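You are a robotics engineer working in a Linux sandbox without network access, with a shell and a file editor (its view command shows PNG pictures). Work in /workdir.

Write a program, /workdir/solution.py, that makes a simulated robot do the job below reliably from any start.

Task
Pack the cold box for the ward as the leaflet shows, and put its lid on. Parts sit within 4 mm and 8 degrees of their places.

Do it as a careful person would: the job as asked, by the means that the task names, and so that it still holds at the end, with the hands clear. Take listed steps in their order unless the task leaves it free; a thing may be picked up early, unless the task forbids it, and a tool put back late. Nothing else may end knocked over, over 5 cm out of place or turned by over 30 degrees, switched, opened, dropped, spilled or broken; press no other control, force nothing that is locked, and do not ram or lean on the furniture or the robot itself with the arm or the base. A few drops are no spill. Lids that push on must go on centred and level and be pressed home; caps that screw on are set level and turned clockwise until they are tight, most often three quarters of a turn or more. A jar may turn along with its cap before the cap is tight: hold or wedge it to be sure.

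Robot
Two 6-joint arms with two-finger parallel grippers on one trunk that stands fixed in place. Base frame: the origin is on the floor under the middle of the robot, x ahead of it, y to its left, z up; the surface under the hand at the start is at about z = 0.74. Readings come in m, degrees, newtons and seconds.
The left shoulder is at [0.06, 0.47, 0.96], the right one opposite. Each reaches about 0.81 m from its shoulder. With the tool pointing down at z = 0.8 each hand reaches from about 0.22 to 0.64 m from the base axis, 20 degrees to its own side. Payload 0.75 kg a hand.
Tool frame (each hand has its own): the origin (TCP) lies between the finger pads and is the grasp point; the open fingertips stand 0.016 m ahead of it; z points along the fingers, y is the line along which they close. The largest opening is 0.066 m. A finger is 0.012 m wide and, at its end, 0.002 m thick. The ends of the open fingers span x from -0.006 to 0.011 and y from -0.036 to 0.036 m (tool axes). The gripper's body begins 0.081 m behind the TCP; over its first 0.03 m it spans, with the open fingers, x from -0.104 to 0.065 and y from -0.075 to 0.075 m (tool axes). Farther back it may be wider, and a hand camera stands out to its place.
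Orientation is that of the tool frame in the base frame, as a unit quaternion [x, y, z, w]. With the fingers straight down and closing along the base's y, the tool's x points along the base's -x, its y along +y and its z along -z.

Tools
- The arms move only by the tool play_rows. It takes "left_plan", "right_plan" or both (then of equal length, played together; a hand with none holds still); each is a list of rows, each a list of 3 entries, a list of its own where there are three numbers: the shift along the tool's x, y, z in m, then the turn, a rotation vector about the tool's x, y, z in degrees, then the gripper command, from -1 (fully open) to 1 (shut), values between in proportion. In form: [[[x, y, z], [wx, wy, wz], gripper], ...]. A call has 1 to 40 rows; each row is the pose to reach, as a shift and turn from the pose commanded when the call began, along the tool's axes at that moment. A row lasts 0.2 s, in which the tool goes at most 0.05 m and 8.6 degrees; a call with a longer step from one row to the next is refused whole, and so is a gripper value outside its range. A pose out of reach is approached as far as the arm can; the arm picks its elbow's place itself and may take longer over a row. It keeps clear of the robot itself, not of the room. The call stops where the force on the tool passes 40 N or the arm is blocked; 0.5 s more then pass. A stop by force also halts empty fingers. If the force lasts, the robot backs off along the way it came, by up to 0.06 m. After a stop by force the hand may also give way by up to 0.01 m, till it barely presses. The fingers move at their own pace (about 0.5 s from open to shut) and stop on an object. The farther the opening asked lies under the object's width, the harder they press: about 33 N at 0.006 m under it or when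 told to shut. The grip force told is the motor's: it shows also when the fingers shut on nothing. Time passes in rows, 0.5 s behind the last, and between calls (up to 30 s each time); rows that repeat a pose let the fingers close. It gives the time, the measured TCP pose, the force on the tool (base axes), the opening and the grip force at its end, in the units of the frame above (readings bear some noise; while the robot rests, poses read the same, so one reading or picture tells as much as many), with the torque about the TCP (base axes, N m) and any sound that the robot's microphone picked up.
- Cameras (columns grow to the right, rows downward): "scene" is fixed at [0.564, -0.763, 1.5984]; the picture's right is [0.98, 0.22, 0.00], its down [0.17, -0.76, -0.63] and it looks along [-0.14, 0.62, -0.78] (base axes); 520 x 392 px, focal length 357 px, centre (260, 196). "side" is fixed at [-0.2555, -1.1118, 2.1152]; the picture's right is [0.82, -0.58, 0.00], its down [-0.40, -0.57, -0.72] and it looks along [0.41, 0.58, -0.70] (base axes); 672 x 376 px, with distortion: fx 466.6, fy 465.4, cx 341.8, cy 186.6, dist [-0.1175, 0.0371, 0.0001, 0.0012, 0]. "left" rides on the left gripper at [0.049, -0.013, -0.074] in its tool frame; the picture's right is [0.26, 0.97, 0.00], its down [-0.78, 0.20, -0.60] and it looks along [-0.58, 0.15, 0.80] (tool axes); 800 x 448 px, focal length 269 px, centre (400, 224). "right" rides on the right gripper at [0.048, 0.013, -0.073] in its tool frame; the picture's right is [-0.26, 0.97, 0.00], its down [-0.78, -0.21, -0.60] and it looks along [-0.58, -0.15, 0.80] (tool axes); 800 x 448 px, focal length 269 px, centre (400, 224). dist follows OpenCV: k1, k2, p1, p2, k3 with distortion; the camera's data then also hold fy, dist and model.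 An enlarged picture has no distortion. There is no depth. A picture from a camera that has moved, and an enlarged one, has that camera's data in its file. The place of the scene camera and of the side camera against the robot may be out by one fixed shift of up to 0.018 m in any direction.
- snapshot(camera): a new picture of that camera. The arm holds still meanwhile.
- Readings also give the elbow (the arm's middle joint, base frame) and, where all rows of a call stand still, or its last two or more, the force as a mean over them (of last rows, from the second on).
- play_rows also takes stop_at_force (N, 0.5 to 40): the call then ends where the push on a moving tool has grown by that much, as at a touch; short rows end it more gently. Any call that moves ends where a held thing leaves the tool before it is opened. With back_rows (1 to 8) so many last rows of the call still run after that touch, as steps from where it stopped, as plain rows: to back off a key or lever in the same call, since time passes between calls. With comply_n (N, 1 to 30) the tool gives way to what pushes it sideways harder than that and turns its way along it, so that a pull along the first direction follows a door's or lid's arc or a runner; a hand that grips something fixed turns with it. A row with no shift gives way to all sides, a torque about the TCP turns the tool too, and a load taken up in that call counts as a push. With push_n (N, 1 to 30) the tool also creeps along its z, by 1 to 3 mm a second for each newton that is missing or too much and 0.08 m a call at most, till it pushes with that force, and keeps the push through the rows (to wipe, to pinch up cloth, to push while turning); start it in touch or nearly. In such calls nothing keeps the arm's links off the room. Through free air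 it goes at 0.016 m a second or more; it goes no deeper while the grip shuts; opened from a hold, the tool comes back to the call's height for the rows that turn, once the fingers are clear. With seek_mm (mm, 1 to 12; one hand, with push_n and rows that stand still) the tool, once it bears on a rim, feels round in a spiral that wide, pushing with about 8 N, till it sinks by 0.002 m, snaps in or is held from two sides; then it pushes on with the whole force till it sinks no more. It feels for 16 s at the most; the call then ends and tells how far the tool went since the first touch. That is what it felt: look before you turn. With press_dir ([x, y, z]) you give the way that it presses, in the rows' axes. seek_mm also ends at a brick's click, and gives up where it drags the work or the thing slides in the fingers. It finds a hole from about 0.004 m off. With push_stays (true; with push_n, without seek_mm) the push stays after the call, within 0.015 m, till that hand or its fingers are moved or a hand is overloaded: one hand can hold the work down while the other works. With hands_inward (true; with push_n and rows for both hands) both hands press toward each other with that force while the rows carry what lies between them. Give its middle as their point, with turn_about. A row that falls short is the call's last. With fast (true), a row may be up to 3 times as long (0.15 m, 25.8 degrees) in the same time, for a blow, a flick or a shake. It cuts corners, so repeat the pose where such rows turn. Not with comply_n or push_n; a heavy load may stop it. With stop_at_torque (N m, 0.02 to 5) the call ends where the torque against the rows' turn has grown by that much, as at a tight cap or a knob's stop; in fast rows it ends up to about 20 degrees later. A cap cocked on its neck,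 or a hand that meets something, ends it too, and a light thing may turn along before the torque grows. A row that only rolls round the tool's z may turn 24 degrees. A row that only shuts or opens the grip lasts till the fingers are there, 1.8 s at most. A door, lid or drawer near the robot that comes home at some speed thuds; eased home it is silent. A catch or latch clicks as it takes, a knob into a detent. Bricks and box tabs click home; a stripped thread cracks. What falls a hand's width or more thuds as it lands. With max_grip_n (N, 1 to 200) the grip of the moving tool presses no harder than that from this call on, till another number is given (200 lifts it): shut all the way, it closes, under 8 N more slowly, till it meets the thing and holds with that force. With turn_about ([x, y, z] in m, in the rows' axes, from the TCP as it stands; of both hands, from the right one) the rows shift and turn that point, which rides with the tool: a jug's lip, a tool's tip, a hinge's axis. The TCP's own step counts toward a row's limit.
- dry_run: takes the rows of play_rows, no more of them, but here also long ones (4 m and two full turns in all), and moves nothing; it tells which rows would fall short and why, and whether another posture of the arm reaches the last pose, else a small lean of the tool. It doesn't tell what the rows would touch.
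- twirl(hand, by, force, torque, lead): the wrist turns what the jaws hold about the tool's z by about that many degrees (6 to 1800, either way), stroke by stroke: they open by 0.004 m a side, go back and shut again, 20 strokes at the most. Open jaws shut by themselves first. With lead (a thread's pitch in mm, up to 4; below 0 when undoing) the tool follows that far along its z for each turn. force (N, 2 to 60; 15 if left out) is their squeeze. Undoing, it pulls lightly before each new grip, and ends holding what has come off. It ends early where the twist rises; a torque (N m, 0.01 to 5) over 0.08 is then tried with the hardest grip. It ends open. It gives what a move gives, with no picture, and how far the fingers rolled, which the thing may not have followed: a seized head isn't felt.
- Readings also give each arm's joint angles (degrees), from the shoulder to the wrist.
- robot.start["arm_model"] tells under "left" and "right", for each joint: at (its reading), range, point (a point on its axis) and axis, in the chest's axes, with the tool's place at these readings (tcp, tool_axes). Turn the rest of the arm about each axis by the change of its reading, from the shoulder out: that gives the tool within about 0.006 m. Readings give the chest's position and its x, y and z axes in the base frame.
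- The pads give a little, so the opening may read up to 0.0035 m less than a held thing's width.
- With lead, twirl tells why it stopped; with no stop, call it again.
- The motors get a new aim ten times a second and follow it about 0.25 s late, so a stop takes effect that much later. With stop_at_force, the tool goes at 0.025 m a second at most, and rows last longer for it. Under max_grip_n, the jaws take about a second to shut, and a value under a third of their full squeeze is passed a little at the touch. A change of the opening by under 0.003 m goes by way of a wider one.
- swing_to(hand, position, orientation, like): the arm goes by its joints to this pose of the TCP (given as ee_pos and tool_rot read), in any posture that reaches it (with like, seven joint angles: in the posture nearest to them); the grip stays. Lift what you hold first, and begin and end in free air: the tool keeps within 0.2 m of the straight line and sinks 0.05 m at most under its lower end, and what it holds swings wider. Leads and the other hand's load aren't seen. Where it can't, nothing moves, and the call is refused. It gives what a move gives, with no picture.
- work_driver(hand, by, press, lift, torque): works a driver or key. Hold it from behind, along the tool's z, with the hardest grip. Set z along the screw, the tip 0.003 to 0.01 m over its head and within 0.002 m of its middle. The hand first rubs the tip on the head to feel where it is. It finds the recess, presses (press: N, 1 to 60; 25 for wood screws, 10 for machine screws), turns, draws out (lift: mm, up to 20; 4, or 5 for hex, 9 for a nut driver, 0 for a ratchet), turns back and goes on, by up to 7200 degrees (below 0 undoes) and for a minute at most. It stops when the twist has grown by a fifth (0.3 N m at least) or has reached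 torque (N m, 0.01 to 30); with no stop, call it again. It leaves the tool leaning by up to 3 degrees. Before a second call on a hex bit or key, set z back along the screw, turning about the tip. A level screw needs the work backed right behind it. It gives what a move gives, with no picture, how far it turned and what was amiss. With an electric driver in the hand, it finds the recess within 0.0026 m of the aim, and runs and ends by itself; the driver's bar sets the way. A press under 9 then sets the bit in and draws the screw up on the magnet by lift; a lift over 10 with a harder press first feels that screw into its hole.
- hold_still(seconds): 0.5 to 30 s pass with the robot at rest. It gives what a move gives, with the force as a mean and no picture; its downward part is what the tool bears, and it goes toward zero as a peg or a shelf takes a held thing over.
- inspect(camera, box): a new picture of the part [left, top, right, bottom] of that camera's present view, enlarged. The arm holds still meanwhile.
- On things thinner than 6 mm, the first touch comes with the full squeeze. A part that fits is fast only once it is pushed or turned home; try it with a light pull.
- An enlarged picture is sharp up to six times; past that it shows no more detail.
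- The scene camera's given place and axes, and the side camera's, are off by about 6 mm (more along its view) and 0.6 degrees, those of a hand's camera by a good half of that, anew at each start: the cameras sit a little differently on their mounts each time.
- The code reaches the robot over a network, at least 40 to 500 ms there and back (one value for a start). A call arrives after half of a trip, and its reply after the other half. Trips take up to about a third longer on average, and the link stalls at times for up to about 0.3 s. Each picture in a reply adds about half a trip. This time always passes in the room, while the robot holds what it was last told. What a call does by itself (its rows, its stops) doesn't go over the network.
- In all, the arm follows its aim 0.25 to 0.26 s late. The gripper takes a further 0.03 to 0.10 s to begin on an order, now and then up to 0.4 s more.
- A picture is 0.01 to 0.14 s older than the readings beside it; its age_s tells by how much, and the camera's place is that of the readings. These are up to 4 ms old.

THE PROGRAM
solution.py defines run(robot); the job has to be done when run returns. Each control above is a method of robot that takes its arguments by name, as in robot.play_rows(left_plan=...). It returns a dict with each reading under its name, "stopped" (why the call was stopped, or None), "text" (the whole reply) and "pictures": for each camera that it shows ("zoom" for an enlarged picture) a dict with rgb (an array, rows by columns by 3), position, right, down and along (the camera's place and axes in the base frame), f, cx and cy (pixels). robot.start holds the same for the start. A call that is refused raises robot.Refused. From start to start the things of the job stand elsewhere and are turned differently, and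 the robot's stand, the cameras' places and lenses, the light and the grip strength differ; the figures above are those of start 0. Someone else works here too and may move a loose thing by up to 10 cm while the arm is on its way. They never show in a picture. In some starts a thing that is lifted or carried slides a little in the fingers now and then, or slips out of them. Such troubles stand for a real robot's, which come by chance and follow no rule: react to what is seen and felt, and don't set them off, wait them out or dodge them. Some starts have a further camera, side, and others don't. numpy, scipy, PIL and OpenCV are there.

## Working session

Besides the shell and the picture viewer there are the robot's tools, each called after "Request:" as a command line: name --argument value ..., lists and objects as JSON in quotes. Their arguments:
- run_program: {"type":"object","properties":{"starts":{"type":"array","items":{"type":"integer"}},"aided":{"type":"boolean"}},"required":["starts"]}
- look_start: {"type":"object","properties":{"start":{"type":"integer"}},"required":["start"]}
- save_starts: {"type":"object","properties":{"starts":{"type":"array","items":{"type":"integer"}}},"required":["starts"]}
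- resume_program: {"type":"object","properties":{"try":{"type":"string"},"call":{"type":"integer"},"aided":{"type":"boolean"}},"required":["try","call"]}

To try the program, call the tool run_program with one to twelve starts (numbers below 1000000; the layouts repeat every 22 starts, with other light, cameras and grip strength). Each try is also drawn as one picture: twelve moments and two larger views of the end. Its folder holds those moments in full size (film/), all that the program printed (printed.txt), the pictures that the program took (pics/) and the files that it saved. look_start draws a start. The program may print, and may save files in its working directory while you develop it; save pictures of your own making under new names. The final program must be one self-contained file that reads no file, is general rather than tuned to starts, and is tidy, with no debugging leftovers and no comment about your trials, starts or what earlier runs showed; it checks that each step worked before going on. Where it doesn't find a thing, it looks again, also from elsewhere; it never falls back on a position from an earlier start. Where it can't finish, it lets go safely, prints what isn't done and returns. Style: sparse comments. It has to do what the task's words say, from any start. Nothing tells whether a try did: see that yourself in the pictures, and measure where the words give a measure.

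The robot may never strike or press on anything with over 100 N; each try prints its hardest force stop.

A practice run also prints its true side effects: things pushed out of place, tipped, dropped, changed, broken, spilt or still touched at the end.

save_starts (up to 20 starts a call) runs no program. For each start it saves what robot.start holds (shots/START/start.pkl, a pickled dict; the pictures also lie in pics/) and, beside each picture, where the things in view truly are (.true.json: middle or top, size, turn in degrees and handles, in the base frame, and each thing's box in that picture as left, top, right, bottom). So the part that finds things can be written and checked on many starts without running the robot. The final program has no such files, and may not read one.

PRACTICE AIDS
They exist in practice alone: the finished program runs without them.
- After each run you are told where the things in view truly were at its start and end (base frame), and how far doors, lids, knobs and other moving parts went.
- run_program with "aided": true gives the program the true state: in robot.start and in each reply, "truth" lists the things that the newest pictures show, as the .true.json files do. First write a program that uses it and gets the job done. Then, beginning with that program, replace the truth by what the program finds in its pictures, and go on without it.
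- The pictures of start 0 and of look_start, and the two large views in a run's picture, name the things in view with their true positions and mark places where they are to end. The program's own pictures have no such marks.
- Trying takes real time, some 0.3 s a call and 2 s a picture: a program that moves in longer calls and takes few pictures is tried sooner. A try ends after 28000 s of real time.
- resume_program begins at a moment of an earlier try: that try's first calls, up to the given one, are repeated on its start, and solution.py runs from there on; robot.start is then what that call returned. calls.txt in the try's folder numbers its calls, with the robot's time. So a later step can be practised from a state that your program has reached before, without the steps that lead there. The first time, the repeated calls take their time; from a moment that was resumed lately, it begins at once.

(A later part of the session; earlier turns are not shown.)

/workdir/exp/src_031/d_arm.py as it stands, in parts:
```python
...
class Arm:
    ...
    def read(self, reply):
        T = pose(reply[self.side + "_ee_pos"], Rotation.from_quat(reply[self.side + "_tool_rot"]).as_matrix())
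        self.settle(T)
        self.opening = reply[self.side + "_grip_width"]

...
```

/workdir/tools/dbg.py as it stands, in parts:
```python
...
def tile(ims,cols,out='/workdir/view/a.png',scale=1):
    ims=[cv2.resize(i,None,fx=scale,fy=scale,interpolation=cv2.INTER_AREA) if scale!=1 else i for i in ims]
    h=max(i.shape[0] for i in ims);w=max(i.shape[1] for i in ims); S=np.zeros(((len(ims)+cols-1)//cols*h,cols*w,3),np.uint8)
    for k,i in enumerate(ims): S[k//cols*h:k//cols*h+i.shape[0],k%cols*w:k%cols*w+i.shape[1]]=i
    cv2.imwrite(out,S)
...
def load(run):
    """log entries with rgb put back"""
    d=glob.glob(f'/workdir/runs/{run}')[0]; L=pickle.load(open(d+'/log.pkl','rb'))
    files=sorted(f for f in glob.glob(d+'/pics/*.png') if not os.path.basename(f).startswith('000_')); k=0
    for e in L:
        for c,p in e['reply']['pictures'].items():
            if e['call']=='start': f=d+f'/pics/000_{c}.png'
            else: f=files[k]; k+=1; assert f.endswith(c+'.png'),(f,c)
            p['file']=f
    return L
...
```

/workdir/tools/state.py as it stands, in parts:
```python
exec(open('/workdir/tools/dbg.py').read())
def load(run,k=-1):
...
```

Request:
run_program --starts '[312,314,316,317,318,319,320,321,322,323,324,325]'

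```text
start 312: the program ran to its end; ended at 463 s after 254 calls; force stops 0; side effects: none; picture: runs/032_start312/film.png
truly, at the start (base frame, m): cold box middle [0.587, 0.051, 0.79], turned -176.0 degrees; vial insert middle [0.652, 0.267, 0.782], turned 85.0 degrees; insulin vial middle [0.459, 0.184, 0.769], turned -62.0 degrees; insulin vial middle [0.423, 0.433, 0.769], turned -125.0 degrees; insulin vial middle [0.394, 0.268, 0.769], turned 139.0 degrees; temperature logger middle [0.445, -0.014, 0.77], turned -16.0 degrees; cool pack middle [0.631, -0.235, 0.783], turned 166.0 degrees; cool pack middle [0.601, -0.429, 0.777], turned 75.0 degrees; cold box lid middle [0.464, -0.158, 0.769], turned 171.0 degrees
truly, at the end (base frame, m): cold box middle [0.337, 0.046, 0.79], turned -162.0 degrees; vial insert middle [0.336, 0.047, 0.792], turned -162.0 degrees; insulin vial middle [0.354, 0.085, 0.793], turned -24.0 degrees; insulin vial middle [0.316, 0.01, 0.793], turned 178.0 degrees; insulin vial middle [0.373, 0.028, 0.793], turned -140.0 degrees; temperature logger middle [0.297, 0.066, 0.794], turned -162.0 degrees; cool pack middle [0.412, 0.071, 0.793], turned -162.0 degrees; cool pack middle [0.263, 0.023, 0.793], turned 18.0 degrees; cold box lid middle [0.337, 0.045, 0.855], turned -162.0 degrees; cold dose board middle [0.589, 0.308, 0.749], turned -91.0 degrees; cool pack board middle [0.559, -0.233, 0.743], turned -90.0 degrees
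The cold box is packed and closed.
calls 254 t 463 cpu 65

start 314: the program ran to its end; ended at 568 s after 270 calls; force stops 0; side effects: none; picture: runs/032_start314/film.png
truly, at the start (base frame, m): cold box middle [0.521, 0.14, 0.79], turned -178.0 degrees; vial insert middle [0.651, 0.406, 0.782], turned 66.0 degrees; insulin vial middle [0.369, 0.297, 0.769], turned 68.0 degrees; insulin vial middle [0.447, 0.318, 0.755], turned 93.0 degrees; insulin vial middle [0.676, 0.183, 0.769], turned 71.0 degrees; temperature logger middle [0.628, 0.293, 0.776], turned 10.0 degrees; cool pack middle [0.408, -0.053, 0.777], turned 150.0 degrees; cool pack middle [0.608, -0.257, 0.783], turned -115.0 degrees; cold box lid middle [0.58, -0.119, 0.769], turned 0.0 degrees; cold dose board middle [0.598, 0.334, 0.749], turned -88.0 degrees
truly, at the end (base frame, m): cold box middle [0.329, 0.048, 0.79], turned -133.0 degrees; vial insert middle [0.33, 0.048, 0.792], turned -133.0 degrees; insulin vial middle [0.33, 0.09, 0.793], turned 49.0 degrees; insulin vial middle [0.332, 0.006, 0.793], turned -115.0 degrees; insulin vial middle [0.373, 0.05, 0.793], turned -30.0 degrees; temperature logger middle [0.288, 0.047, 0.794], turned 48.0 degrees; cool pack middle [0.277, -0.009, 0.793], turned -133.0 degrees; cool pack middle [0.384, 0.106, 0.793], turned -133.0 degrees; cold box lid middle [0.33, 0.048, 0.855], turned 47.0 degrees; cold dose board middle [0.598, 0.334, 0.749], turned -88.0 degrees
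The cold box is packed and closed.
calls 270 t 568 cpu 51

start 316: the program ran to its end; ended at 478 s after 262 calls; force stops 0; side effects: none; picture: runs/032_start316/film.png
truly, at the start (base frame, m): cold box middle [0.487, 0.003, 0.79], turned 87.0 degrees; vial insert middle [0.568, 0.265, 0.782], turned -90.0 degrees; insulin vial middle [0.476, 0.387, 0.769], turned -140.0 degrees; insulin vial middle [0.604, 0.114, 0.769], turned 18.0 degrees; insulin vial middle [0.64, 0.406, 0.769], turned -139.0 degrees; temperature logger middle [0.425, 0.385, 0.77], turned 14.0 degrees; cool pack middle [0.369, -0.14, 0.777], turned -176.0 degrees; cool pack middle [0.384, -0.458, 0.777], turned -21.0 degrees; cold box lid middle [0.53, -0.219, 0.769], turned 0.0 degrees; cold dose board middle [0.525, 0.235, 0.749], turned -90.0 degrees; cool pack board middle [0.525, -0.275, 0.743], turned -90.0 degrees
truly, at the end (base frame, m): cold box middle [0.311, 0.005, 0.79], turned 90.0 degrees; vial insert middle [0.312, 0.004, 0.792], turned 90.0 degrees; insulin vial middle [0.343, -0.027, 0.793], turned 13.0 degrees; insulin vial middle [0.283, -0.027, 0.793], turned -145.0 degrees; temperature logger middle [0.342, 0.033, 0.794], turned 90.0 degrees; cool pack middle [0.312, -0.073, 0.793], turned -90.0 degrees; cool pack middle [0.31, 0.084, 0.793], turned 91.0 degrees; cold box lid middle [0.31, 0.005, 0.855], turned 90.0 degrees; cool pack board middle [0.526, -0.274, 0.743], turned -90.0 degrees; cold dose board middle [0.525, 0.235, 0.749], turned -90.0 degrees
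The cold box is packed and closed.
calls 262 t 478 cpu 58

start 317: the program ran to its end; ended at 380 s after 238 calls; force stops 0; side effects: none; picture: runs/032_start317/film.png
truly, at the start (base frame, m): cold box middle [0.556, 0.021, 0.79], turned -179.0 degrees; vial insert middle [0.674, 0.35, 0.781], turned -45.0 degrees; insulin vial middle [0.552, 0.39, 0.769], turned 14.0 degrees; insulin vial middle [0.483, 0.17, 0.769], turned -60.0 degrees; insulin vial middle [0.563, 0.166, 0.775], turned -70.0 degrees; temperature logger middle [0.422, 0.205, 0.77], turned -13.0 degrees; cool pack middle [0.636, -0.525, 0.777], turned -174.0 degrees; cool pack middle [0.446, -0.182, 0.777], turned -136.0 degrees; cold box lid middle [0.651, -0.264, 0.769], turned -85.0 degrees
truly, at the end (base frame, m): cold box middle [0.361, 0.001, 0.79], turned -151.0 degrees; vial insert middle [0.36, 0.001, 0.792], turned -151.0 degrees; insulin vial middle [0.371, 0.042, 0.793], turned -37.0 degrees; insulin vial middle [0.35, -0.04, 0.793], turned -91.0 degrees; insulin vial middle [0.401, -0.012, 0.793], turned -97.0 degrees; temperature logger middle [0.321, 0.012, 0.794], turned 29.0 degrees; cool pack middle [0.43, 0.04, 0.793], turned -151.0 degrees; cool pack middle [0.294, -0.037, 0.793], turned -151.0 degrees; cold box lid middle [0.36, 0.001, 0.855], turned -151.0 degrees; cool pack board middle [0.618, -0.285, 0.743], turned -89.0 degrees
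The cold box is packed and closed.
calls 238 t 380 cpu 38

start 318: the program ran to its end; ended at 438 s after 271 calls; force stops 0; side effects: none; picture: runs/032_start318/film.png
truly, at the start (base frame, m): cold box middle [0.451, 0.064, 0.79], turned -2.0 degrees; vial insert middle [0.568, 0.315, 0.782], turned -90.0 degrees; insulin vial middle [0.605, 0.147, 0.769], turned 46.0 degrees; insulin vial middle [0.639, 0.491, 0.769], turned 92.0 degrees; insulin vial middle [0.464, 0.447, 0.769], turned -141.0 degrees; temperature logger middle [0.621, 0.008, 0.77], turned 70.0 degrees; cool pack middle [0.54, -0.478, 0.777], turned 164.0 degrees; cool pack middle [0.603, -0.325, 0.783], turned -103.0 degrees; cold box lid middle [0.563, -0.178, 0.769], turned -87.0 degrees; cold dose board middle [0.525, 0.285, 0.749], turned -90.0 degrees; cool pack board middle [0.525, -0.221, 0.743], turned -90.0 degrees
truly, at the end (base frame, m): cold box middle [0.331, 0.014, 0.79], turned 15.0 degrees; vial insert middle [0.331, 0.015, 0.792], turned 15.0 degrees; insulin vial middle [0.352, 0.05, 0.793], turned 140.0 degrees; insulin vial middle [0.309, -0.021, 0.793], turned 23.0 degrees; insulin vial middle [0.294, 0.035, 0.793], turned 143.0 degrees; temperature logger middle [0.367, -0.006, 0.794], turned -165.0 degrees; cool pack middle [0.256, -0.003, 0.793], turned -165.0 degrees; cool pack middle [0.406, 0.033, 0.793], turned -165.0 degrees; cold box lid middle [0.331, 0.013, 0.855], turned -165.0 degrees; cold dose board middle [0.525, 0.285, 0.749], turned -90.0 degrees; cool pack board middle [0.525, -0.221, 0.743], turned -90.0 degrees
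The cold box is packed and closed.
calls 271 t 438 cpu 35

start 319: the program ran to its end; ended at 479 s after 281 calls; force stops 0; side effects: none; picture: runs/032_start319/film.png
truly, at the start (base frame, m): cold box middle [0.41, 0.018, 0.79], turned -3.0 degrees; vial insert middle [0.65, 0.034, 0.776], turned -2.0 degrees; insulin vial middle [0.545, 0.399, 0.769], turned 153.0 degrees; insulin vial middle [0.648, -0.089, 0.769], turned -39.0 degrees; insulin vial middle [0.595, 0.191, 0.775], turned -52.0 degrees; temperature logger middle [0.377, 0.252, 0.77], turned -119.0 degrees; cool pack middle [0.502, -0.434, 0.777], turned 102.0 degrees; cool pack middle [0.576, -0.34, 0.783], turned -84.0 degrees; cold box lid middle [0.58, -0.219, 0.769], turned 0.0 degrees; cool pack board middle [0.575, -0.275, 0.743], turned -90.0 degrees
truly, at the end (base frame, m): cold box middle [0.311, 0.004, 0.79], turned 12.0 degrees; vial insert middle [0.311, 0.005, 0.792], turned 12.0 degrees; insulin vial middle [0.276, 0.028, 0.793], turned 79.0 degrees; insulin vial middle [0.335, 0.041, 0.793], turned 127.0 degrees; insulin vial middle [0.288, -0.032, 0.793], turned -97.0 degrees; temperature logger middle [0.346, -0.018, 0.794], turned -168.0 degrees; cool pack middle [0.235, -0.012, 0.793], turned -168.0 degrees; cool pack middle [0.387, 0.02, 0.793], turned 13.0 degrees; cold box lid middle [0.312, 0.003, 0.855], turned 12.0 degrees; cool pack board middle [0.575, -0.275, 0.743], turned -90.0 degrees; cold dose board middle [0.575, 0.235, 0.749], turned -90.0 degrees
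The cold box is packed and closed.
calls 281 t 479 cpu 42

start 320: the program ran to its end; ended at 587 s after 298 calls; force stops 0; side effects: none; picture: runs/032_start320/film.png
truly, at the start (base frame, m): cold box middle [0.547, 0.16, 0.79], turned -95.0 degrees; vial insert middle [0.559, 0.47, 0.782], turned 74.0 degrees; insulin vial middle [0.366, 0.41, 0.769], turned 113.0 degrees; insulin vial middle [0.371, 0.214, 0.769], turned 130.0 degrees; insulin vial middle [0.396, 0.527, 0.769], turned -60.0 degrees; temperature logger middle [0.332, 0.265, 0.77], turned -168.0 degrees; cool pack middle [0.572, -0.352, 0.777], turned -51.0 degrees; cool pack middle [0.547, -0.208, 0.783], turned 97.0 degrees; cold box lid middle [0.464, -0.065, 0.769], turned 179.0 degrees; cool pack board middle [0.507, -0.14, 0.743], turned -90.0 degrees; cold dose board middle [0.525, 0.385, 0.749], turned -90.0 degrees
truly, at the end (base frame, m): cold box middle [0.303, 0.007, 0.79], turned -94.0 degrees; vial insert middle [0.302, 0.007, 0.792], turned -95.0 degrees; insulin vial middle [0.33, -0.025, 0.793], turned -58.0 degrees; insulin vial middle [0.275, 0.04, 0.793], turned 114.0 degrees; insulin vial middle [0.335, 0.034, 0.793], turned 103.0 degrees; temperature logger middle [0.269, -0.021, 0.794], turned -95.0 degrees; cool pack middle [0.299, -0.07, 0.793], turned 86.0 degrees; cool pack middle [0.31, 0.085, 0.793], turned 86.0 degrees; cold box lid middle [0.304, 0.007, 0.855], turned -94.0 degrees; cold dose board middle [0.525, 0.385, 0.749], turned -90.0 degrees
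The cold box is packed and closed.
calls 298 t 586 cpu 61

start 321: the program ran to its end; ended at 465 s after 277 calls; force stops 0; side effects: none; picture: runs/032_start321/film.png
truly, at the start (base frame, m): cold box middle [0.525, 0.05, 0.79], turned -90.0 degrees; vial insert middle [0.593, 0.361, 0.782], turned 36.0 degrees; insulin vial middle [0.348, 0.305, 0.769], turned -174.0 degrees; insulin vial middle [0.373, 0.103, 0.769], turned 173.0 degrees; insulin vial middle [0.625, 0.197, 0.775], turned -165.0 degrees; temperature logger middle [0.38, 0.043, 0.77], turned -15.0 degrees; cool pack middle [0.461, -0.313, 0.783], turned 123.0 degrees; cool pack middle [0.56, -0.397, 0.777], turned 79.0 degrees; cold box lid middle [0.53, -0.169, 0.769], turned 0.0 degrees; cool pack board middle [0.525, -0.225, 0.743], turned -90.0 degrees; cold dose board middle [0.528, 0.287, 0.749], turned -98.0 degrees
truly, at the end (base frame, m): cold box middle [0.307, 0.016, 0.79], turned -89.0 degrees; vial insert middle [0.307, 0.017, 0.792], turned -89.0 degrees; insulin vial middle [0.337, 0.048, 0.793], turned 41.0 degrees; insulin vial middle [0.277, 0.048, 0.793], turned -141.0 degrees; insulin vial middle [0.337, -0.013, 0.793], turned -176.0 degrees; temperature logger middle [0.278, -0.013, 0.794], turned 91.0 degrees; cool pack middle [0.307, 0.095, 0.793], turned -88.0 degrees; cool pack middle [0.31, -0.061, 0.793], turned 91.0 degrees; cold box lid middle [0.306, 0.017, 0.855], turned 91.0 degrees; cold dose board middle [0.528, 0.287, 0.749], turned -98.0 degrees; cool pack board middle [0.525, -0.225, 0.743], turned -90.0 degrees
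The cold box is packed and closed.
calls 277 t 465 cpu 66

start 322: the program ran to its end; ended at 507 s after 272 calls; force stops 0; side effects: none; picture: runs/032_start322/film.png
truly, at the start (base frame, m): cold box middle [0.527, 0.092, 0.79], turned -91.0 degrees; vial insert middle [0.583, 0.483, 0.78], turned -82.0 degrees; insulin vial middle [0.381, 0.199, 0.769], turned 51.0 degrees; insulin vial middle [0.339, 0.362, 0.769], turned -51.0 degrees; insulin vial middle [0.372, 0.298, 0.769], turned 138.0 degrees; temperature logger middle [0.638, 0.183, 0.77], turned 77.0 degrees; cool pack middle [0.444, -0.359, 0.78], turned 177.0 degrees; cool pack middle [0.596, -0.247, 0.783], turned -67.0 degrees; cold box lid middle [0.53, -0.119, 0.769], turned 0.0 degrees; cool pack board middle [0.525, -0.175, 0.743], turned -90.0 degrees; cold dose board middle [0.539, 0.353, 0.749], turned -99.0 degrees
truly, at the end (base frame, m): cold box middle [0.306, 0.011, 0.79], turned -90.0 degrees; vial insert middle [0.306, 0.011, 0.792], turned -91.0 degrees; insulin vial middle [0.337, 0.041, 0.793], turned 98.0 degrees; insulin vial middle [0.335, -0.021, 0.793], turned 150.0 degrees; insulin vial middle [0.276, 0.04, 0.793], turned 164.0 degrees; temperature logger middle [0.275, -0.018, 0.794], turned -91.0 degrees; cool pack middle [0.306, -0.067, 0.793], turned -90.0 degrees; cool pack middle [0.306, 0.091, 0.793], turned 90.0 degrees; cold box lid middle [0.305, 0.011, 0.855], turned 90.0 degrees; cold dose board middle [0.539, 0.353, 0.749], turned -99.0 degrees
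The cold box is packed and closed.
calls 272 t 506 cpu 54

start 323: the program ran to its end; ended at 445 s after 281 calls; force stops 0; side effects: none; picture: runs/032_start323/film.png
truly, at the start (base frame, m): cold box middle [0.555, 0.016, 0.79], turned -2.0 degrees; vial insert middle [0.592, 0.397, 0.781], turned -92.0 degrees; insulin vial middle [0.42, 0.33, 0.775], turned -155.0 degrees; insulin vial middle [0.397, 0.022, 0.769], turned -131.0 degrees; insulin vial middle [0.486, 0.412, 0.769], turned 65.0 degrees; temperature logger middle [0.306, 0.342, 0.77], turned 162.0 degrees; cool pack middle [0.505, -0.275, 0.783], turned -90.0 degrees; cool pack middle [0.55, -0.43, 0.777], turned -57.0 degrees; cold box lid middle [0.53, -0.169, 0.769], turned 0.0 degrees; cool pack board middle [0.525, -0.225, 0.743], turned -90.0 degrees; cold dose board middle [0.525, 0.285, 0.749], turned -90.0 degrees
truly, at the end (base frame, m): cold box middle [0.332, 0.006, 0.79], turned 14.0 degrees; vial insert middle [0.333, 0.005, 0.792], turned 14.0 degrees; insulin vial middle [0.354, 0.041, 0.793], turned 163.0 degrees; insulin vial middle [0.298, 0.026, 0.793], turned 179.0 degrees; insulin vial middle [0.312, -0.032, 0.793], turned 8.0 degrees; temperature logger middle [0.37, -0.018, 0.794], turned 14.0 degrees; cool pack middle [0.257, -0.012, 0.793], turned -166.0 degrees; cool pack middle [0.41, 0.026, 0.793], turned 14.0 degrees; cold box lid middle [0.332, 0.007, 0.855], turned 14.0 degrees; cold dose board middle [0.525, 0.285, 0.749], turned -90.0 degrees; cool pack board middle [0.525, -0.225, 0.743], turned -90.0 degrees
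The cold box is packed and closed.
calls 281 t 445 cpu 81

start 324: the program ran to its end; ended at 785 s after 394 calls; force stops 0; side effects: none; picture: runs/032_start324/film.png
truly, at the start (base frame, m): cold box middle [0.545, 0.021, 0.79], turned 1.0 degrees; vial insert middle [0.639, 0.347, 0.781], turned -108.0 degrees; insulin vial middle [0.376, 0.224, 0.769], turned 30.0 degrees; insulin vial middle [0.727, 0.152, 0.755], turned 93.0 degrees; insulin vial middle [0.45, -0.096, 0.769], turned -131.0 degrees; temperature logger middle [0.408, 0.338, 0.77], turned 15.0 degrees; cool pack middle [0.555, -0.325, 0.783], turned -90.0 degrees; cool pack middle [0.416, -0.4, 0.75], turned -174.0 degrees; cold box lid middle [0.58, -0.219, 0.769], turned 0.0 degrees; cool pack board middle [0.575, -0.275, 0.743], turned -90.0 degrees; cold dose board middle [0.576, 0.23, 0.749], turned -92.0 degrees
truly, at the end (base frame, m): cold box middle [0.334, 0.005, 0.79], turned 15.0 degrees; vial insert middle [0.333, 0.005, 0.792], turned 15.0 degrees; insulin vial middle [0.296, 0.026, 0.793], turned 5.0 degrees; insulin vial middle [0.353, 0.041, 0.793], turned 171.0 degrees; insulin vial middle [0.312, -0.031, 0.793], turned -122.0 degrees; temperature logger middle [0.369, -0.016, 0.794], turned 15.0 degrees; cool pack middle [0.259, -0.014, 0.793], turned -165.0 degrees; cool pack middle [0.41, 0.027, 0.793], turned 15.0 degrees; cold box lid middle [0.334, 0.005, 0.855], turned 15.0 degrees; cool pack board middle [0.575, -0.275, 0.743], turned -90.0 degrees
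The cold box is packed and closed.
calls 394 t 785 cpu 132

start 325: the program ran to its end; ended at 422 s after 243 calls; force stops 0; side effects: none; picture: runs/032_start325/film.png
truly, at the start (base frame, m): cold box middle [0.525, 0.024, 0.79], turned -168.0 degrees; vial insert middle [0.505, 0.423, 0.781], turned -127.0 degrees; insulin vial middle [0.315, 0.217, 0.769], turned 19.0 degrees; insulin vial middle [0.546, 0.321, 0.775], turned -54.0 degrees; insulin vial middle [0.592, 0.222, 0.775], turned -59.0 degrees; temperature logger middle [0.409, 0.209, 0.746], turned 108.0 degrees; cool pack middle [0.505, -0.275, 0.783], turned -90.0 degrees; cool pack middle [0.552, -0.407, 0.78], turned 28.0 degrees; cold box lid middle [0.53, -0.169, 0.769], turned 0.0 degrees; cold dose board middle [0.535, 0.305, 0.749], turned -78.0 degrees; cool pack board middle [0.525, -0.225, 0.743], turned -90.0 degrees
truly, at the end (base frame, m): cold box middle [0.339, 0.012, 0.79], turned -165.0 degrees; vial insert middle [0.34, 0.013, 0.792], turned -165.0 degrees; insulin vial middle [0.377, -0.01, 0.793], turned -71.0 degrees; insulin vial middle [0.362, 0.05, 0.793], turned -107.0 degrees; insulin vial middle [0.319, -0.024, 0.793], turned -101.0 degrees; temperature logger middle [0.304, 0.035, 0.794], turned 15.0 degrees; cool pack middle [0.416, 0.034, 0.793], turned -165.0 degrees; cold box lid middle [0.34, 0.011, 0.855], turned 15.0 degrees; cold dose board middle [0.535, 0.305, 0.749], turned -78.0 degrees; cool pack board middle [0.525, -0.225, 0.743], turned -90.0 degrees
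The cold box is packed and closed.
calls 243 t 422 cpu 36
```

```bash
cd /workdir; cat /tmp/top.txt | head -14; for s in 312 314 324; do echo == $s; grep -E "MOVE|BOXPLAN|SLIP|STOPPED" runs/032_start$s/debug.txt | cut -c1-130; done; cat exp/mc/a2.txt exp/mc/b2.txt | wc -l;  grep -h FAIL exp/mc/?2.txt | cut -c1-600
```

```text
top - 18:59:00 up  6:37,  0 users,  load average: 10.00, 7.83, 4.11
Tasks: 133 total, 9 running, 124 sleep, 0 d-sleep, 0 stopped, 0 zombie
%Cpu(s): 85.4 us,  2.1 sy, 12.5 ni,  0.0 id,  0.0 wa,  0.0 hi,  0.0 si,  0.0 st 
MiB Mem :   3984.8 total,   1763.3 free,   1913.3 used,    566.4 buff/cache     
MiB Swap:      0.0 total,      0.0 free,      0.0 used.   2071.5 avail Mem 

  PID USER      PR  NI    VIRT    RES    SHR S  %CPU  %MEM     TIME+ COMMAND
11568 agent     20   0  532100 154508  55108 R  48.2   3.8   0:41.66 python3.13
11512 agent     20   0  604252 227260  55032 R  38.6   5.6   0:24.53 python3.13
11580 agent     20   0  615452 238360  55456 R  38.6   5.8   0:31.41 python3.13
11524 agent     20   0  514836 137512  55348 R  33.8   3.4   0:37.56 python3.13
11465 agent     39  19  453004 151288  49220 R   9.6   3.7   1:44.58 python3.13
11466 agent     39  19  430272 128376  49204 R   9.6   3.1   1:44.41 python3.13
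    1 root      10 -10   82576  26200  10148 S   4.8   0.6   2:22.30 process_a+
== 312
 21 BOXPLAN left > [0.33 0.04] yaw -161, in way ['logger'] fixed []
 21 MOVE logger left at [ 0.442 -0.016  0.771] a0 p-15 c5.0 > [0.37 0.2 ] tilt 0 yaw 0 t=44
 36 BOXPLAN left > [0.33 0.04] yaw -161, in way [] fixed []
 36 MOVE cold box left at [0.585 0.046 0.791] a14 p15 c0.8 > [0.33 0.04] tilt 0 yaw -161 t=104
 47 BOXPLAN None fixed []
 47 MOVE cool pack right at [ 0.592 -0.434  0.779] a0 p-7 c1.5  t=136
 75 MOVE cool pack right at [ 0.625 -0.243  0.785] a12 p30 c3.3  t=182
106 MOVE vial insert left at [0.652 0.263 0.782] a15 p22 c1.8  t=226
132 MOVE vial left at [0.428 0.431 0.769] a23 p0 c0.7  t=269
156 MOVE vial left at [0.395 0.265 0.77 ] a21 p0 c0.7  t=306
160 MOVE vial left at [0.46  0.179 0.767] a17 p0 c0.9  t=313
184 MOVE vial left at [0.301 0.273 0.77 ] a15 p7 c2.0  t=348
207 MOVE logger left at [0.368 0.199 0.77 ] a3 p0 c0.1  t=383
230 MOVE lid right at [ 0.458 -0.162  0.769] a5 p7 c0.7  t=415
== 314
 21 BOXPLAN left > [0.33 0.04] yaw -134, in way [] fixed []
 21 MOVE cold box left at [0.524 0.135 0.79 ] a14 p0 c0.1 > [0.33 0.04] tilt 0 yaw -134 t=50
 33 BOXPLAN None fixed []
 33 MOVE cool pack right at [ 0.41  -0.055  0.778] a12 p-7 c1.4  t=101
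 62 MOVE cool pack right at [ 0.606 -0.262  0.782] a0 p30 c2.9  t=158
 91 MOVE vial insert left at [0.657 0.398 0.784] a21 p15 c1.1  t=209
121 MOVE vial left at [0.375 0.294 0.771] a22 p0 c0.8  t=270
144 MOVE vial left at [0.455 0.316 0.756] a23 p60 c13.9 > [0.46 0.44] tilt 0 yaw -90 t=315
158 MOVE vial left at [0.462 0.44  0.771] a3 p7 c1.5  t=350
182 MOVE vial left at [0.679 0.175 0.77 ] a23 p37 c8.6 > [0.52 0.16] tilt 0 yaw -90 t=393
196 MOVE vial left at [0.526 0.156 0.771] a3 p7 c1.3  t=426
222 MOVE logger left at [0.64  0.29  0.776] a3 p15 c2.5  t=469
247 MOVE lid right at [ 0.58  -0.126  0.767] a5 p22 c1.1  t=515
== 324
 21 BOXPLAN left > [0.33 0.  ] yaw 15, in way [] fixed []
 21 MOVE cold box left at [0.543 0.017 0.79 ] a13 p15 c0.6 > [0.33 0.  ] tilt 0 yaw 15 t=44
 33 BOXPLAN None fixed []
 33 MOVE cool pack right at [ 0.549 -0.329  0.783] a0 p-7 c1.5  t=87
 60 MOVE cool pack right at [ 0.406 -0.402  0.751] a12 p-82 c19.3 > [ 0.31 -0.26] tilt 90 yaw -30 t=130
 75 MOVE cool pack right at [ 0.341 -0.278  0.751] a0 p52 c11.3 > [ 0.34 -0.2 ] tilt 0 yaw 150 t=159
 82 SLIPPED
110 MOVE cool pack right at [ 0.335 -0.277  0.751] a0 p52 c11.5 > [ 0.34 -0.2 ] tilt 0 yaw 150 t=259
116 SLIPPED
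144 MOVE cool pack right at [ 0.331 -0.277  0.751] a0 p52 c11.5 > [ 0.34 -0.2 ] tilt 0 yaw 150 t=363
159 MOVE cool pack right at [ 0.34  -0.198  0.779] a12 p15 c2.5  t=402
199 MOVE vial insert left at [0.64  0.343 0.781] a4 p7 c1.4  t=456
228 MOVE vial left at [0.375 0.22  0.769] a21 p0 c0.7  t=502
248 MOVE vial right at [ 0.445 -0.1    0.769] a6 p0 c1.0  t=537
291 MOVE vial left at [0.725 0.146 0.757] a23 p135 c29.1 > [0.49 0.43] tilt 90 yaw -90 t=604
306 MOVE vial left at [0.493 0.399 0.757] a0 p52 c9.2 > [0.49 0.44] tilt 0 yaw -120 t=638
320 MOVE vial left at [0.492 0.44  0.771] a8 p0 c0.7  t=666
344 MOVE logger left at [0.408 0.333 0.771] a3 p7 c0.5  t=702
371 MOVE lid right at [ 0.576 -0.225  0.769] a0 p7 c0.2  t=741
38
19 FAIL the cool pack cannot be brought to its place n=3 worst 4 142s :: vialL p0 c4.3>(0.40,0.16) | packR p0 c4.4>(0.34,-0.20) | boxR p22 c1.6>(0.30,0.00) | SHIFT cold box>(0.63,-0.03) | STOCK | STOCK | STOCK | STOCK
1018 FAIL the cool pack cannot be brought to its place n=11 worst 2 336s :: boxL p0 c0.1>(0.33,0.04) | packR p-7 c1.4 | DROP cool pack>(0.43,-0.03) tilt 90 | packR p-7 c2.1 | STOCK | boxL p0 c0.0>(0.33,0.12) | boxL p0 c0.0>(0.33,0.12) | boxL p0 c0.0>(0.33,0.12) | SHIFT cold box>(0.37,0.09) | boxL p0 c0.0>(0.33,0.12) | boxL p0 c0.0>(0.33,0.12) | boxL p0 c0.0>(0.33,0.12) | boxL p0 c0.0>(0.33,0.12) | SHIFT cold box>(0.40,0.16) | boxL p0 c0.0>(0.33,0.12) | STOCK | STOCK | STOCK
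```

```bash
cd /workdir && awk '$1>=60 && $1<=200' runs/032_start324/debug.txt | cut -c1-150; cat tools/mont.py; python3 - <<'EOF'
import pickle
L=pickle.load(open('/workdir/runs/032_start324/log.pkl','rb'))
k=0
for e in L:
    if e['call']=='snapshot': k+=1
    if 75<=e['n']<=112: print(e['n'],e['call'],e['args'].get('camera',''),k if e['call']=='snapshot' else '', [round(x,3) for x in e['reply'].get('right_ee_pos',[])], e['reply'].get('right_grip_width'),e['reply'].get('right_finger_force'))
EOF
```

```text
 60    box 245 0.99 [0.0 0.1 0.2 mm 0.1 -0.1 0.0 deg]
 60    part cool pack 58 0.85 [1.9 -0.2 0.7 mm -0.0 -1.2 0.1 deg]
 60  SEATED cool pack True [-76.9  -0.2  53.7] err 1.0 mm 1.2 deg 
 60 MOVE cool pack right at [ 0.406 -0.402  0.751] a12 p-82 c19.3 > [ 0.31 -0.26] tilt 90 yaw -30 t=130
 62    part cool pack 111 0.91 [-2.0 2.3 -1.6 mm -0.2 1.2 0.8 deg]
 65   grasp err [-1.2 -0.0 -0.1 mm -0.1 -0.3 -0.4 deg]
 68    load 31 1.00 [0.4 0.2 -0.8 mm 0.0 -0.4 -0.5 deg] open 16.1
 70    load 31 0.89 [0.2 0.0 0.1 mm -0.0 -0.2 0.1 deg] open 16.1
 72   down [-0.2 1.7 0.4 mm -0.2 0.1 0.2 deg]
 75 MOVE cool pack right at [ 0.341 -0.278  0.751] a0 p52 c11.3 > [ 0.34 -0.2 ] tilt 0 yaw 150 t=159
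 78    part cool pack 141 0.93 [-0.8 -1.7 0.9 mm 0.4 1.1 0.3 deg]
 80   grasp err [-0.8 0.3 -0.0 mm -0.3 -0.1 -0.1 deg]
 82 SLIPPED
 86    box 38 0.42 [-1.2 3.0 -0.9 mm 0.0 -0.1 0.2 deg]
 88    box 48 1.00 [-1.5 0.5 0.0 mm 0.0 0.1 0.1 deg]
 93    box 215 0.94 [1.1 0.3 -0.4 mm 0.2 -0.1 -0.3 deg]
 95    box 102 0.98 [1.0 -0.1 0.1 mm -0.4 -0.1 0.2 deg]
 98    box 224 0.94 [-1.0 -0.3 0.2 mm 0.2 0.2 -0.2 deg]
100    box 55 0.60 [1.1 -0.9 0.9 mm 0.2 -0.0 0.0 deg]
110 MOVE cool pack right at [ 0.335 -0.277  0.751] a0 p52 c11.5 > [ 0.34 -0.2 ] tilt 0 yaw 150 t=259
112    part cool pack 134 0.94 [0.2 1.1 1.3 mm 0.3 -0.6 0.7 deg]
114   grasp err [-0.2 0.2 0.4 mm -0.3 0.0 -0.1 deg]
116 SLIPPED
120    box 36 0.37 [0.2 2.6 0.2 mm 0.2 -0.2 0.0 deg]
122    box 57 1.00 [-1.7 0.1 0.2 mm 0.1 0.0 0.2 deg]
127    box 213 0.95 [1.6 0.3 -0.6 mm 0.1 -0.1 -0.1 deg]
129    box 103 0.99 [0.9 -0.1 0.3 mm -0.4 -0.1 0.0 deg]
132    box 220 0.92 [-1.0 0.2 -0.1 mm 0.1 0.2 -0.2 deg]
134    box 56 0.61 [1.1 -1.0 1.4 mm 0.1 -0.1 -0.0 deg]
144 MOVE cool pack right at [ 0.331 -0.277  0.751] a0 p52 c11.5 > [ 0.34 -0.2 ] tilt 0 yaw 150 t=363
146    part cool pack 124 0.89 [0.6 1.3 1.6 mm 0.2 -0.7 0.7 deg]
148   grasp err [0.4 0.9 1.0 mm -0.0 -0.2 0.1 deg]
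151    load 146 0.92 [0.3 -0.4 0.5 mm -0.5 0.4 -0.6 deg] open 16.5
154    load 130 0.84 [0.2 0.0 0.1 mm -0.1 0.1 -0.3 deg] open 16.5
154    box 39 0.80 [0.2 1.3 0.4 mm 0.2 -0.2 0.6 deg]
156   down [1.5 -1.8 1.5 mm -0.5 -0.8 0.3 deg]
159 MOVE cool pack right at [ 0.34  -0.198  0.779] a12 p15 c2.5  t=402
162    box 27 1.00 [-0.0 0.3 0.3 mm 0.1 -0.1 0.0 deg]
162    part cool pack 144 0.95 [3.3 2.1 -0.2 mm -0.2 -0.4 1.5 deg]
164   grasp err [0.3 -0.2 -0.3 mm -0.0 -0.1 -0.4 deg]
167    load 158 0.99 [0.4 0.3 0.4 mm -0.1 -0.6 0.2 deg] open 16.0
167    box 5 1.00 [0.1 -0.0 0.3 mm 0.1 -0.0 -0.0 deg]
169    load 122 0.75 [0.1 0.1 0.2 mm 0.2 0.3 -0.2 deg] open 16.0
169    box 164 0.97 [-0.2 -0.2 0.1 mm 0.3 0.1 0.1 deg]
172    load 156 0.97 [0.2 -0.1 0.1 mm -0.2 -0.2 0.1 deg] open 16.0
172    box 57 1.00 [0.0 -1.2 0.0 mm -0.4 -0.0 -0.1 deg]
174    watch 29 0.85 181 0.91 [72.0 3.9 109.0 mm -0.4 1.0 -179.5 deg] corr [ 0.2  0.6 -0. ]
174    align [-2.1 3.3 93.0 mm 0.6 0.2 0.6 deg] 4.3 
176    load 157 0.98 [0.0 0.0 0.0 mm -0.1 -0.0 0.1 deg] open 16.0
176    box 53 1.00 [0.0 -0.3 0.0 mm -0.3 -0.0 0.0 deg]
177    watch 37 0.97 192 0.90 [74.9 2.5 107.8 mm 0.3 0.9 -179.6 deg] corr [ 0.9  1.6 -0. ]
177    align [0.9 2.5 91.8 mm 0.5 -0.2 0.4 deg] 2.9 
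179    load 156 0.97 [0.0 -0.1 0.0 mm -0.1 0.0 0.0 deg] open 16.0
179    box 72 0.97 [0.1 1.3 -0.2 mm -0.2 -0.1 0.1 deg]
180    watch 17 0.94 185 0.89 [71.4 -3.5 82.9 mm 0.7 0.1 179.9 deg] corr [-0.5 -0.3 -0. ]
180    enter [-2.0 -3.2 67.0 mm -0.1 0.5 -0.0 deg] 3.9 
182    load 158 0.99 [-0.0 -0.0 -0.0 mm -0.0 0.0 -0.0 deg] open 16.0
182    box 78 0.88 [0.1 0.1 -0.1 mm -0.1 -0.0 -0.0 deg]
182    align [-2.5 -2.7 55.3 mm -0.4 0.6 -0.3 deg] 3.9 
184    load 158 0.99 [0.0 -0.0 -0.0 mm -0.0 -0.0 0.0 deg] open 16.0
184    box 78 0.91 [0.1 -0.1 0.1 mm -0.0 -0.1 0.0 deg]
184    align [-2.2 -2.3 56.8 mm -0.4 0.6 0.0 deg] 3.2 
186    load 167 0.98 [2.0 -0.2 -3.3 mm -0.1 -1.6 -2.8 deg] open 16.0
186    box 82 0.99 [0.0 -0.1 -0.2 mm 0.0 -0.0 0.0 deg]
186    align [-1.4 0.3 56.7 mm 0.1 1.5 -2.9 deg] 4.3 
188    load 169 0.99 [0.0 0.0 -0.0 mm -0.0 -0.1 0.0 deg] open 16.0
188    box 74 0.95 [0.0 -0.5 -0.2 mm -0.1 -0.0 0.0 deg]
188    align [1.1 -1.6 60.1 mm -0.0 0.1 -0.5 deg] 2.3 
190    load 156 0.93 [0.1 0.1 0.1 mm 0.0 -0.1 0.0 deg] open 16.0
190    box 92 0.93 [0.2 0.2 -0.1 mm 0.1 -0.1 0.1 deg]
190    enter [1.5 1.2 43.8 mm 0.1 -0.4 0.3 deg] 2.1 
191    home [1.5 1.5 34.3 mm 0.1 -0.4 0.2 deg] 2.3 
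192    home [1.4 1.8 24.8 mm 0.2 -0.4 0.6 deg] 2.7 
193    home [1.8 1.9 14.3 mm 0.2 -0.4 0.4 deg] 2.9 
194    home [1.4 1.5 6.8 mm 0.1 -0.4 0.5 deg] 2.4 
195    home [2.1 1.8 2.9 mm 0.3 -0.6 0.3 deg] 3.0 
199    box 179 1.00 [0.9 0.6 0.0 mm 0.4 -0.1 -0.2 deg]
199    part cool pack 104 0.95 [-1.0 -1.9 1.3 mm -0.0 -0.6 -0.4 deg]
199  SEATED cool pack True [79.4  1.9 54.3] err 2.6 mm 0.6 deg 
199 MOVE vial insert left at [0.64  0.343 0.781] a4 p7 c1.4  t=456
import sys,glob,cv2,numpy as np
out=[]
for spec in sys.argv[2:]:
    run,ns=spec.split(':')
    for n in ns.split(','):
        f=glob.glob('/workdir/runs/%s/pics/%03d_*.png'%(run,int(n)))[0]
        im=cv2.imread(f); im=cv2.resize(im,(600,336),interpolation=cv2.INTER_AREA)
        cv2.putText(im,run[-3:]+' '+f.split('/')[-1][:-4],(5,18),0,0.6,(0,255,255),2); out.append(im)
c=int(sys.argv[1])
while len(out)%c: out.append(0*out[0])
cv2.imwrite('/workdir/view/a.png',np.vstack([np.hstack(out[i:i+c]) for i in range(0,len(out),c)]))
75 play_rows   [0.371, -0.287, 0.815] 0.0492 0.0
76 play_rows   [0.407, -0.309, 0.798] 0.0412 0.2
77 play_rows   [0.411, -0.31, 0.798] 0.0412 0.1
78 snapshot right 24 [] None None
79 play_rows   [0.398, -0.307, 0.778] 0.0412 0.1
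80 play_rows   [0.378, -0.296, 0.749] 0.0412 0.0
81 play_rows   [0.377, -0.295, 0.749] 0.0163 24.5
82 play_rows   [0.377, -0.295, 0.788] 0.0 14.8
83 play_rows   [0.377, -0.295, 0.789] 0.024 0.1
84 play_rows   [0.376, -0.294, 0.827] 0.024 0.0
85 play_rows   [0.379, -0.243, 1.001] 0.0654 0.1
86 snapshot right 25 [] None None
87 play_rows   [0.267, -0.296, 0.997] 0.0654 0.1
88 snapshot right 26 [] None None
89 play_rows   [0.349, -0.359, 0.993] 0.0654 0.0
90 snapshot right 27 [] None None
91 play_rows   [0.341, -0.499, 1.02] 0.0654 0.0
92 play_rows   [0.341, -0.499, 1.02] 0.0654 0.0
93 snapshot left 28 [] None None
94 play_rows   [0.341, -0.499, 1.021] 0.0654 0.0
95 snapshot left 29 [] None None
96 play_rows   [0.341, -0.5, 1.022] 0.0654 0.0
97 play_rows   [0.334, -0.163, 1.006] 0.0654 0.0
98 snapshot right 30 [] None None
99 play_rows   [0.58, -0.156, 1.006] 0.0654 0.0
100 snapshot right 31 [] None None
101 play_rows   [0.345, -0.501, 1.02] 0.0654 0.1
102 play_rows   [0.344, -0.501, 1.02] 0.0654 0.1
103 snapshot left 32 [] None None
104 play_rows   [0.344, -0.501, 1.019] 0.0654 0.0
105 snapshot left 33 [] None None
106 play_rows   [0.343, -0.501, 1.019] 0.0654 0.1
107 play_rows   [0.341, -0.469, 1.01] 0.0654 0.0
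108 snapshot right 34 [] None None
109 play_rows   [0.584, -0.424, 1.006] 0.0654 0.0
110 snapshot right 35 [] None None
111 play_rows   [0.408, -0.315, 0.796] 0.0408 0.1
112 snapshot right 36 [] None None
```

```bash
cd /workdir && python3 tools/mont.py 2 032_start324:24,25,26,27,34,35
```

```text
Traceback (most recent call last):
  File "/workdir/tools/mont.py", line 6, in <module>
    f=glob.glob('/workdir/runs/%s/pics/%03d_*.png'%(run,int(n)))[0]
      ~~~~~~~~~~~~~~~~~~~~~~~~~~~~~~~~~~~~~~~~~~~~~~~~~~~~~~~~~~^^^
IndexError: list index out of range
```

View /workdir/view/a.png

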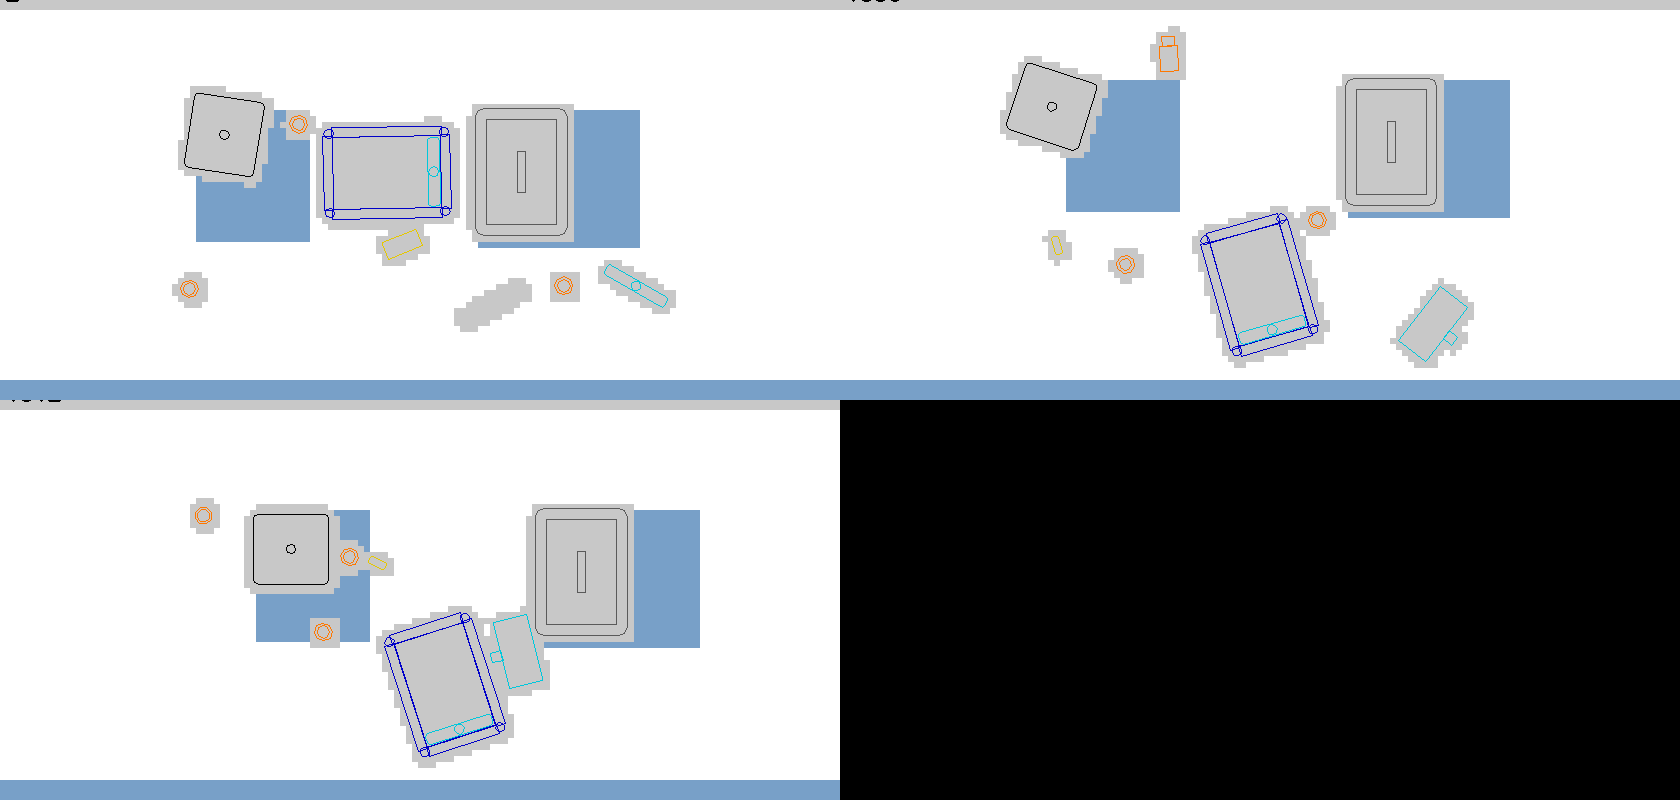

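```bash
cd /workdir && ls runs/032_start324/pics/*.png | sed -n 24,44p | xargs -n1 basename | tr '\n' ' '; cat > tools/calls.py <<'EOF'
"""pictures by call number: calls.py COLS run:n,n"""
exec(open('/workdir/tools/dbg.py').read())
out=[]
for spec in sys.argv[2:]:
    run,ns=spec.split(':'); L={e['n']:e for e in load(run)}
    for n in ns.split(','):
        p=list(L[int(n)]['reply']['pictures'].values())[0]; im=cv2.resize(cv2.imread(p['file']),(600,336),interpolation=cv2.INTER_AREA)
        cv2.putText(im,run[-3:]+' call '+n,(5,18),0,0.6,(0,255,255),2); out.append(im)
tile(out,int(sys.argv[1]))
EOF
python3 tools/calls.py 2 032_start324:78,86,88,90,108,110
```

```text
077_right.png 079_right.png 086_right.png 089_right.png 099_right.png 108_right.png 110_right.png 113_right.png 116_left.png 119_left.png 122_right.png 125_right.png 128_left.png 131_left.png 134_right.png 137_right.png 140_right.png 148_right.png 151_right.png 153_right.png 156_left.png 
```

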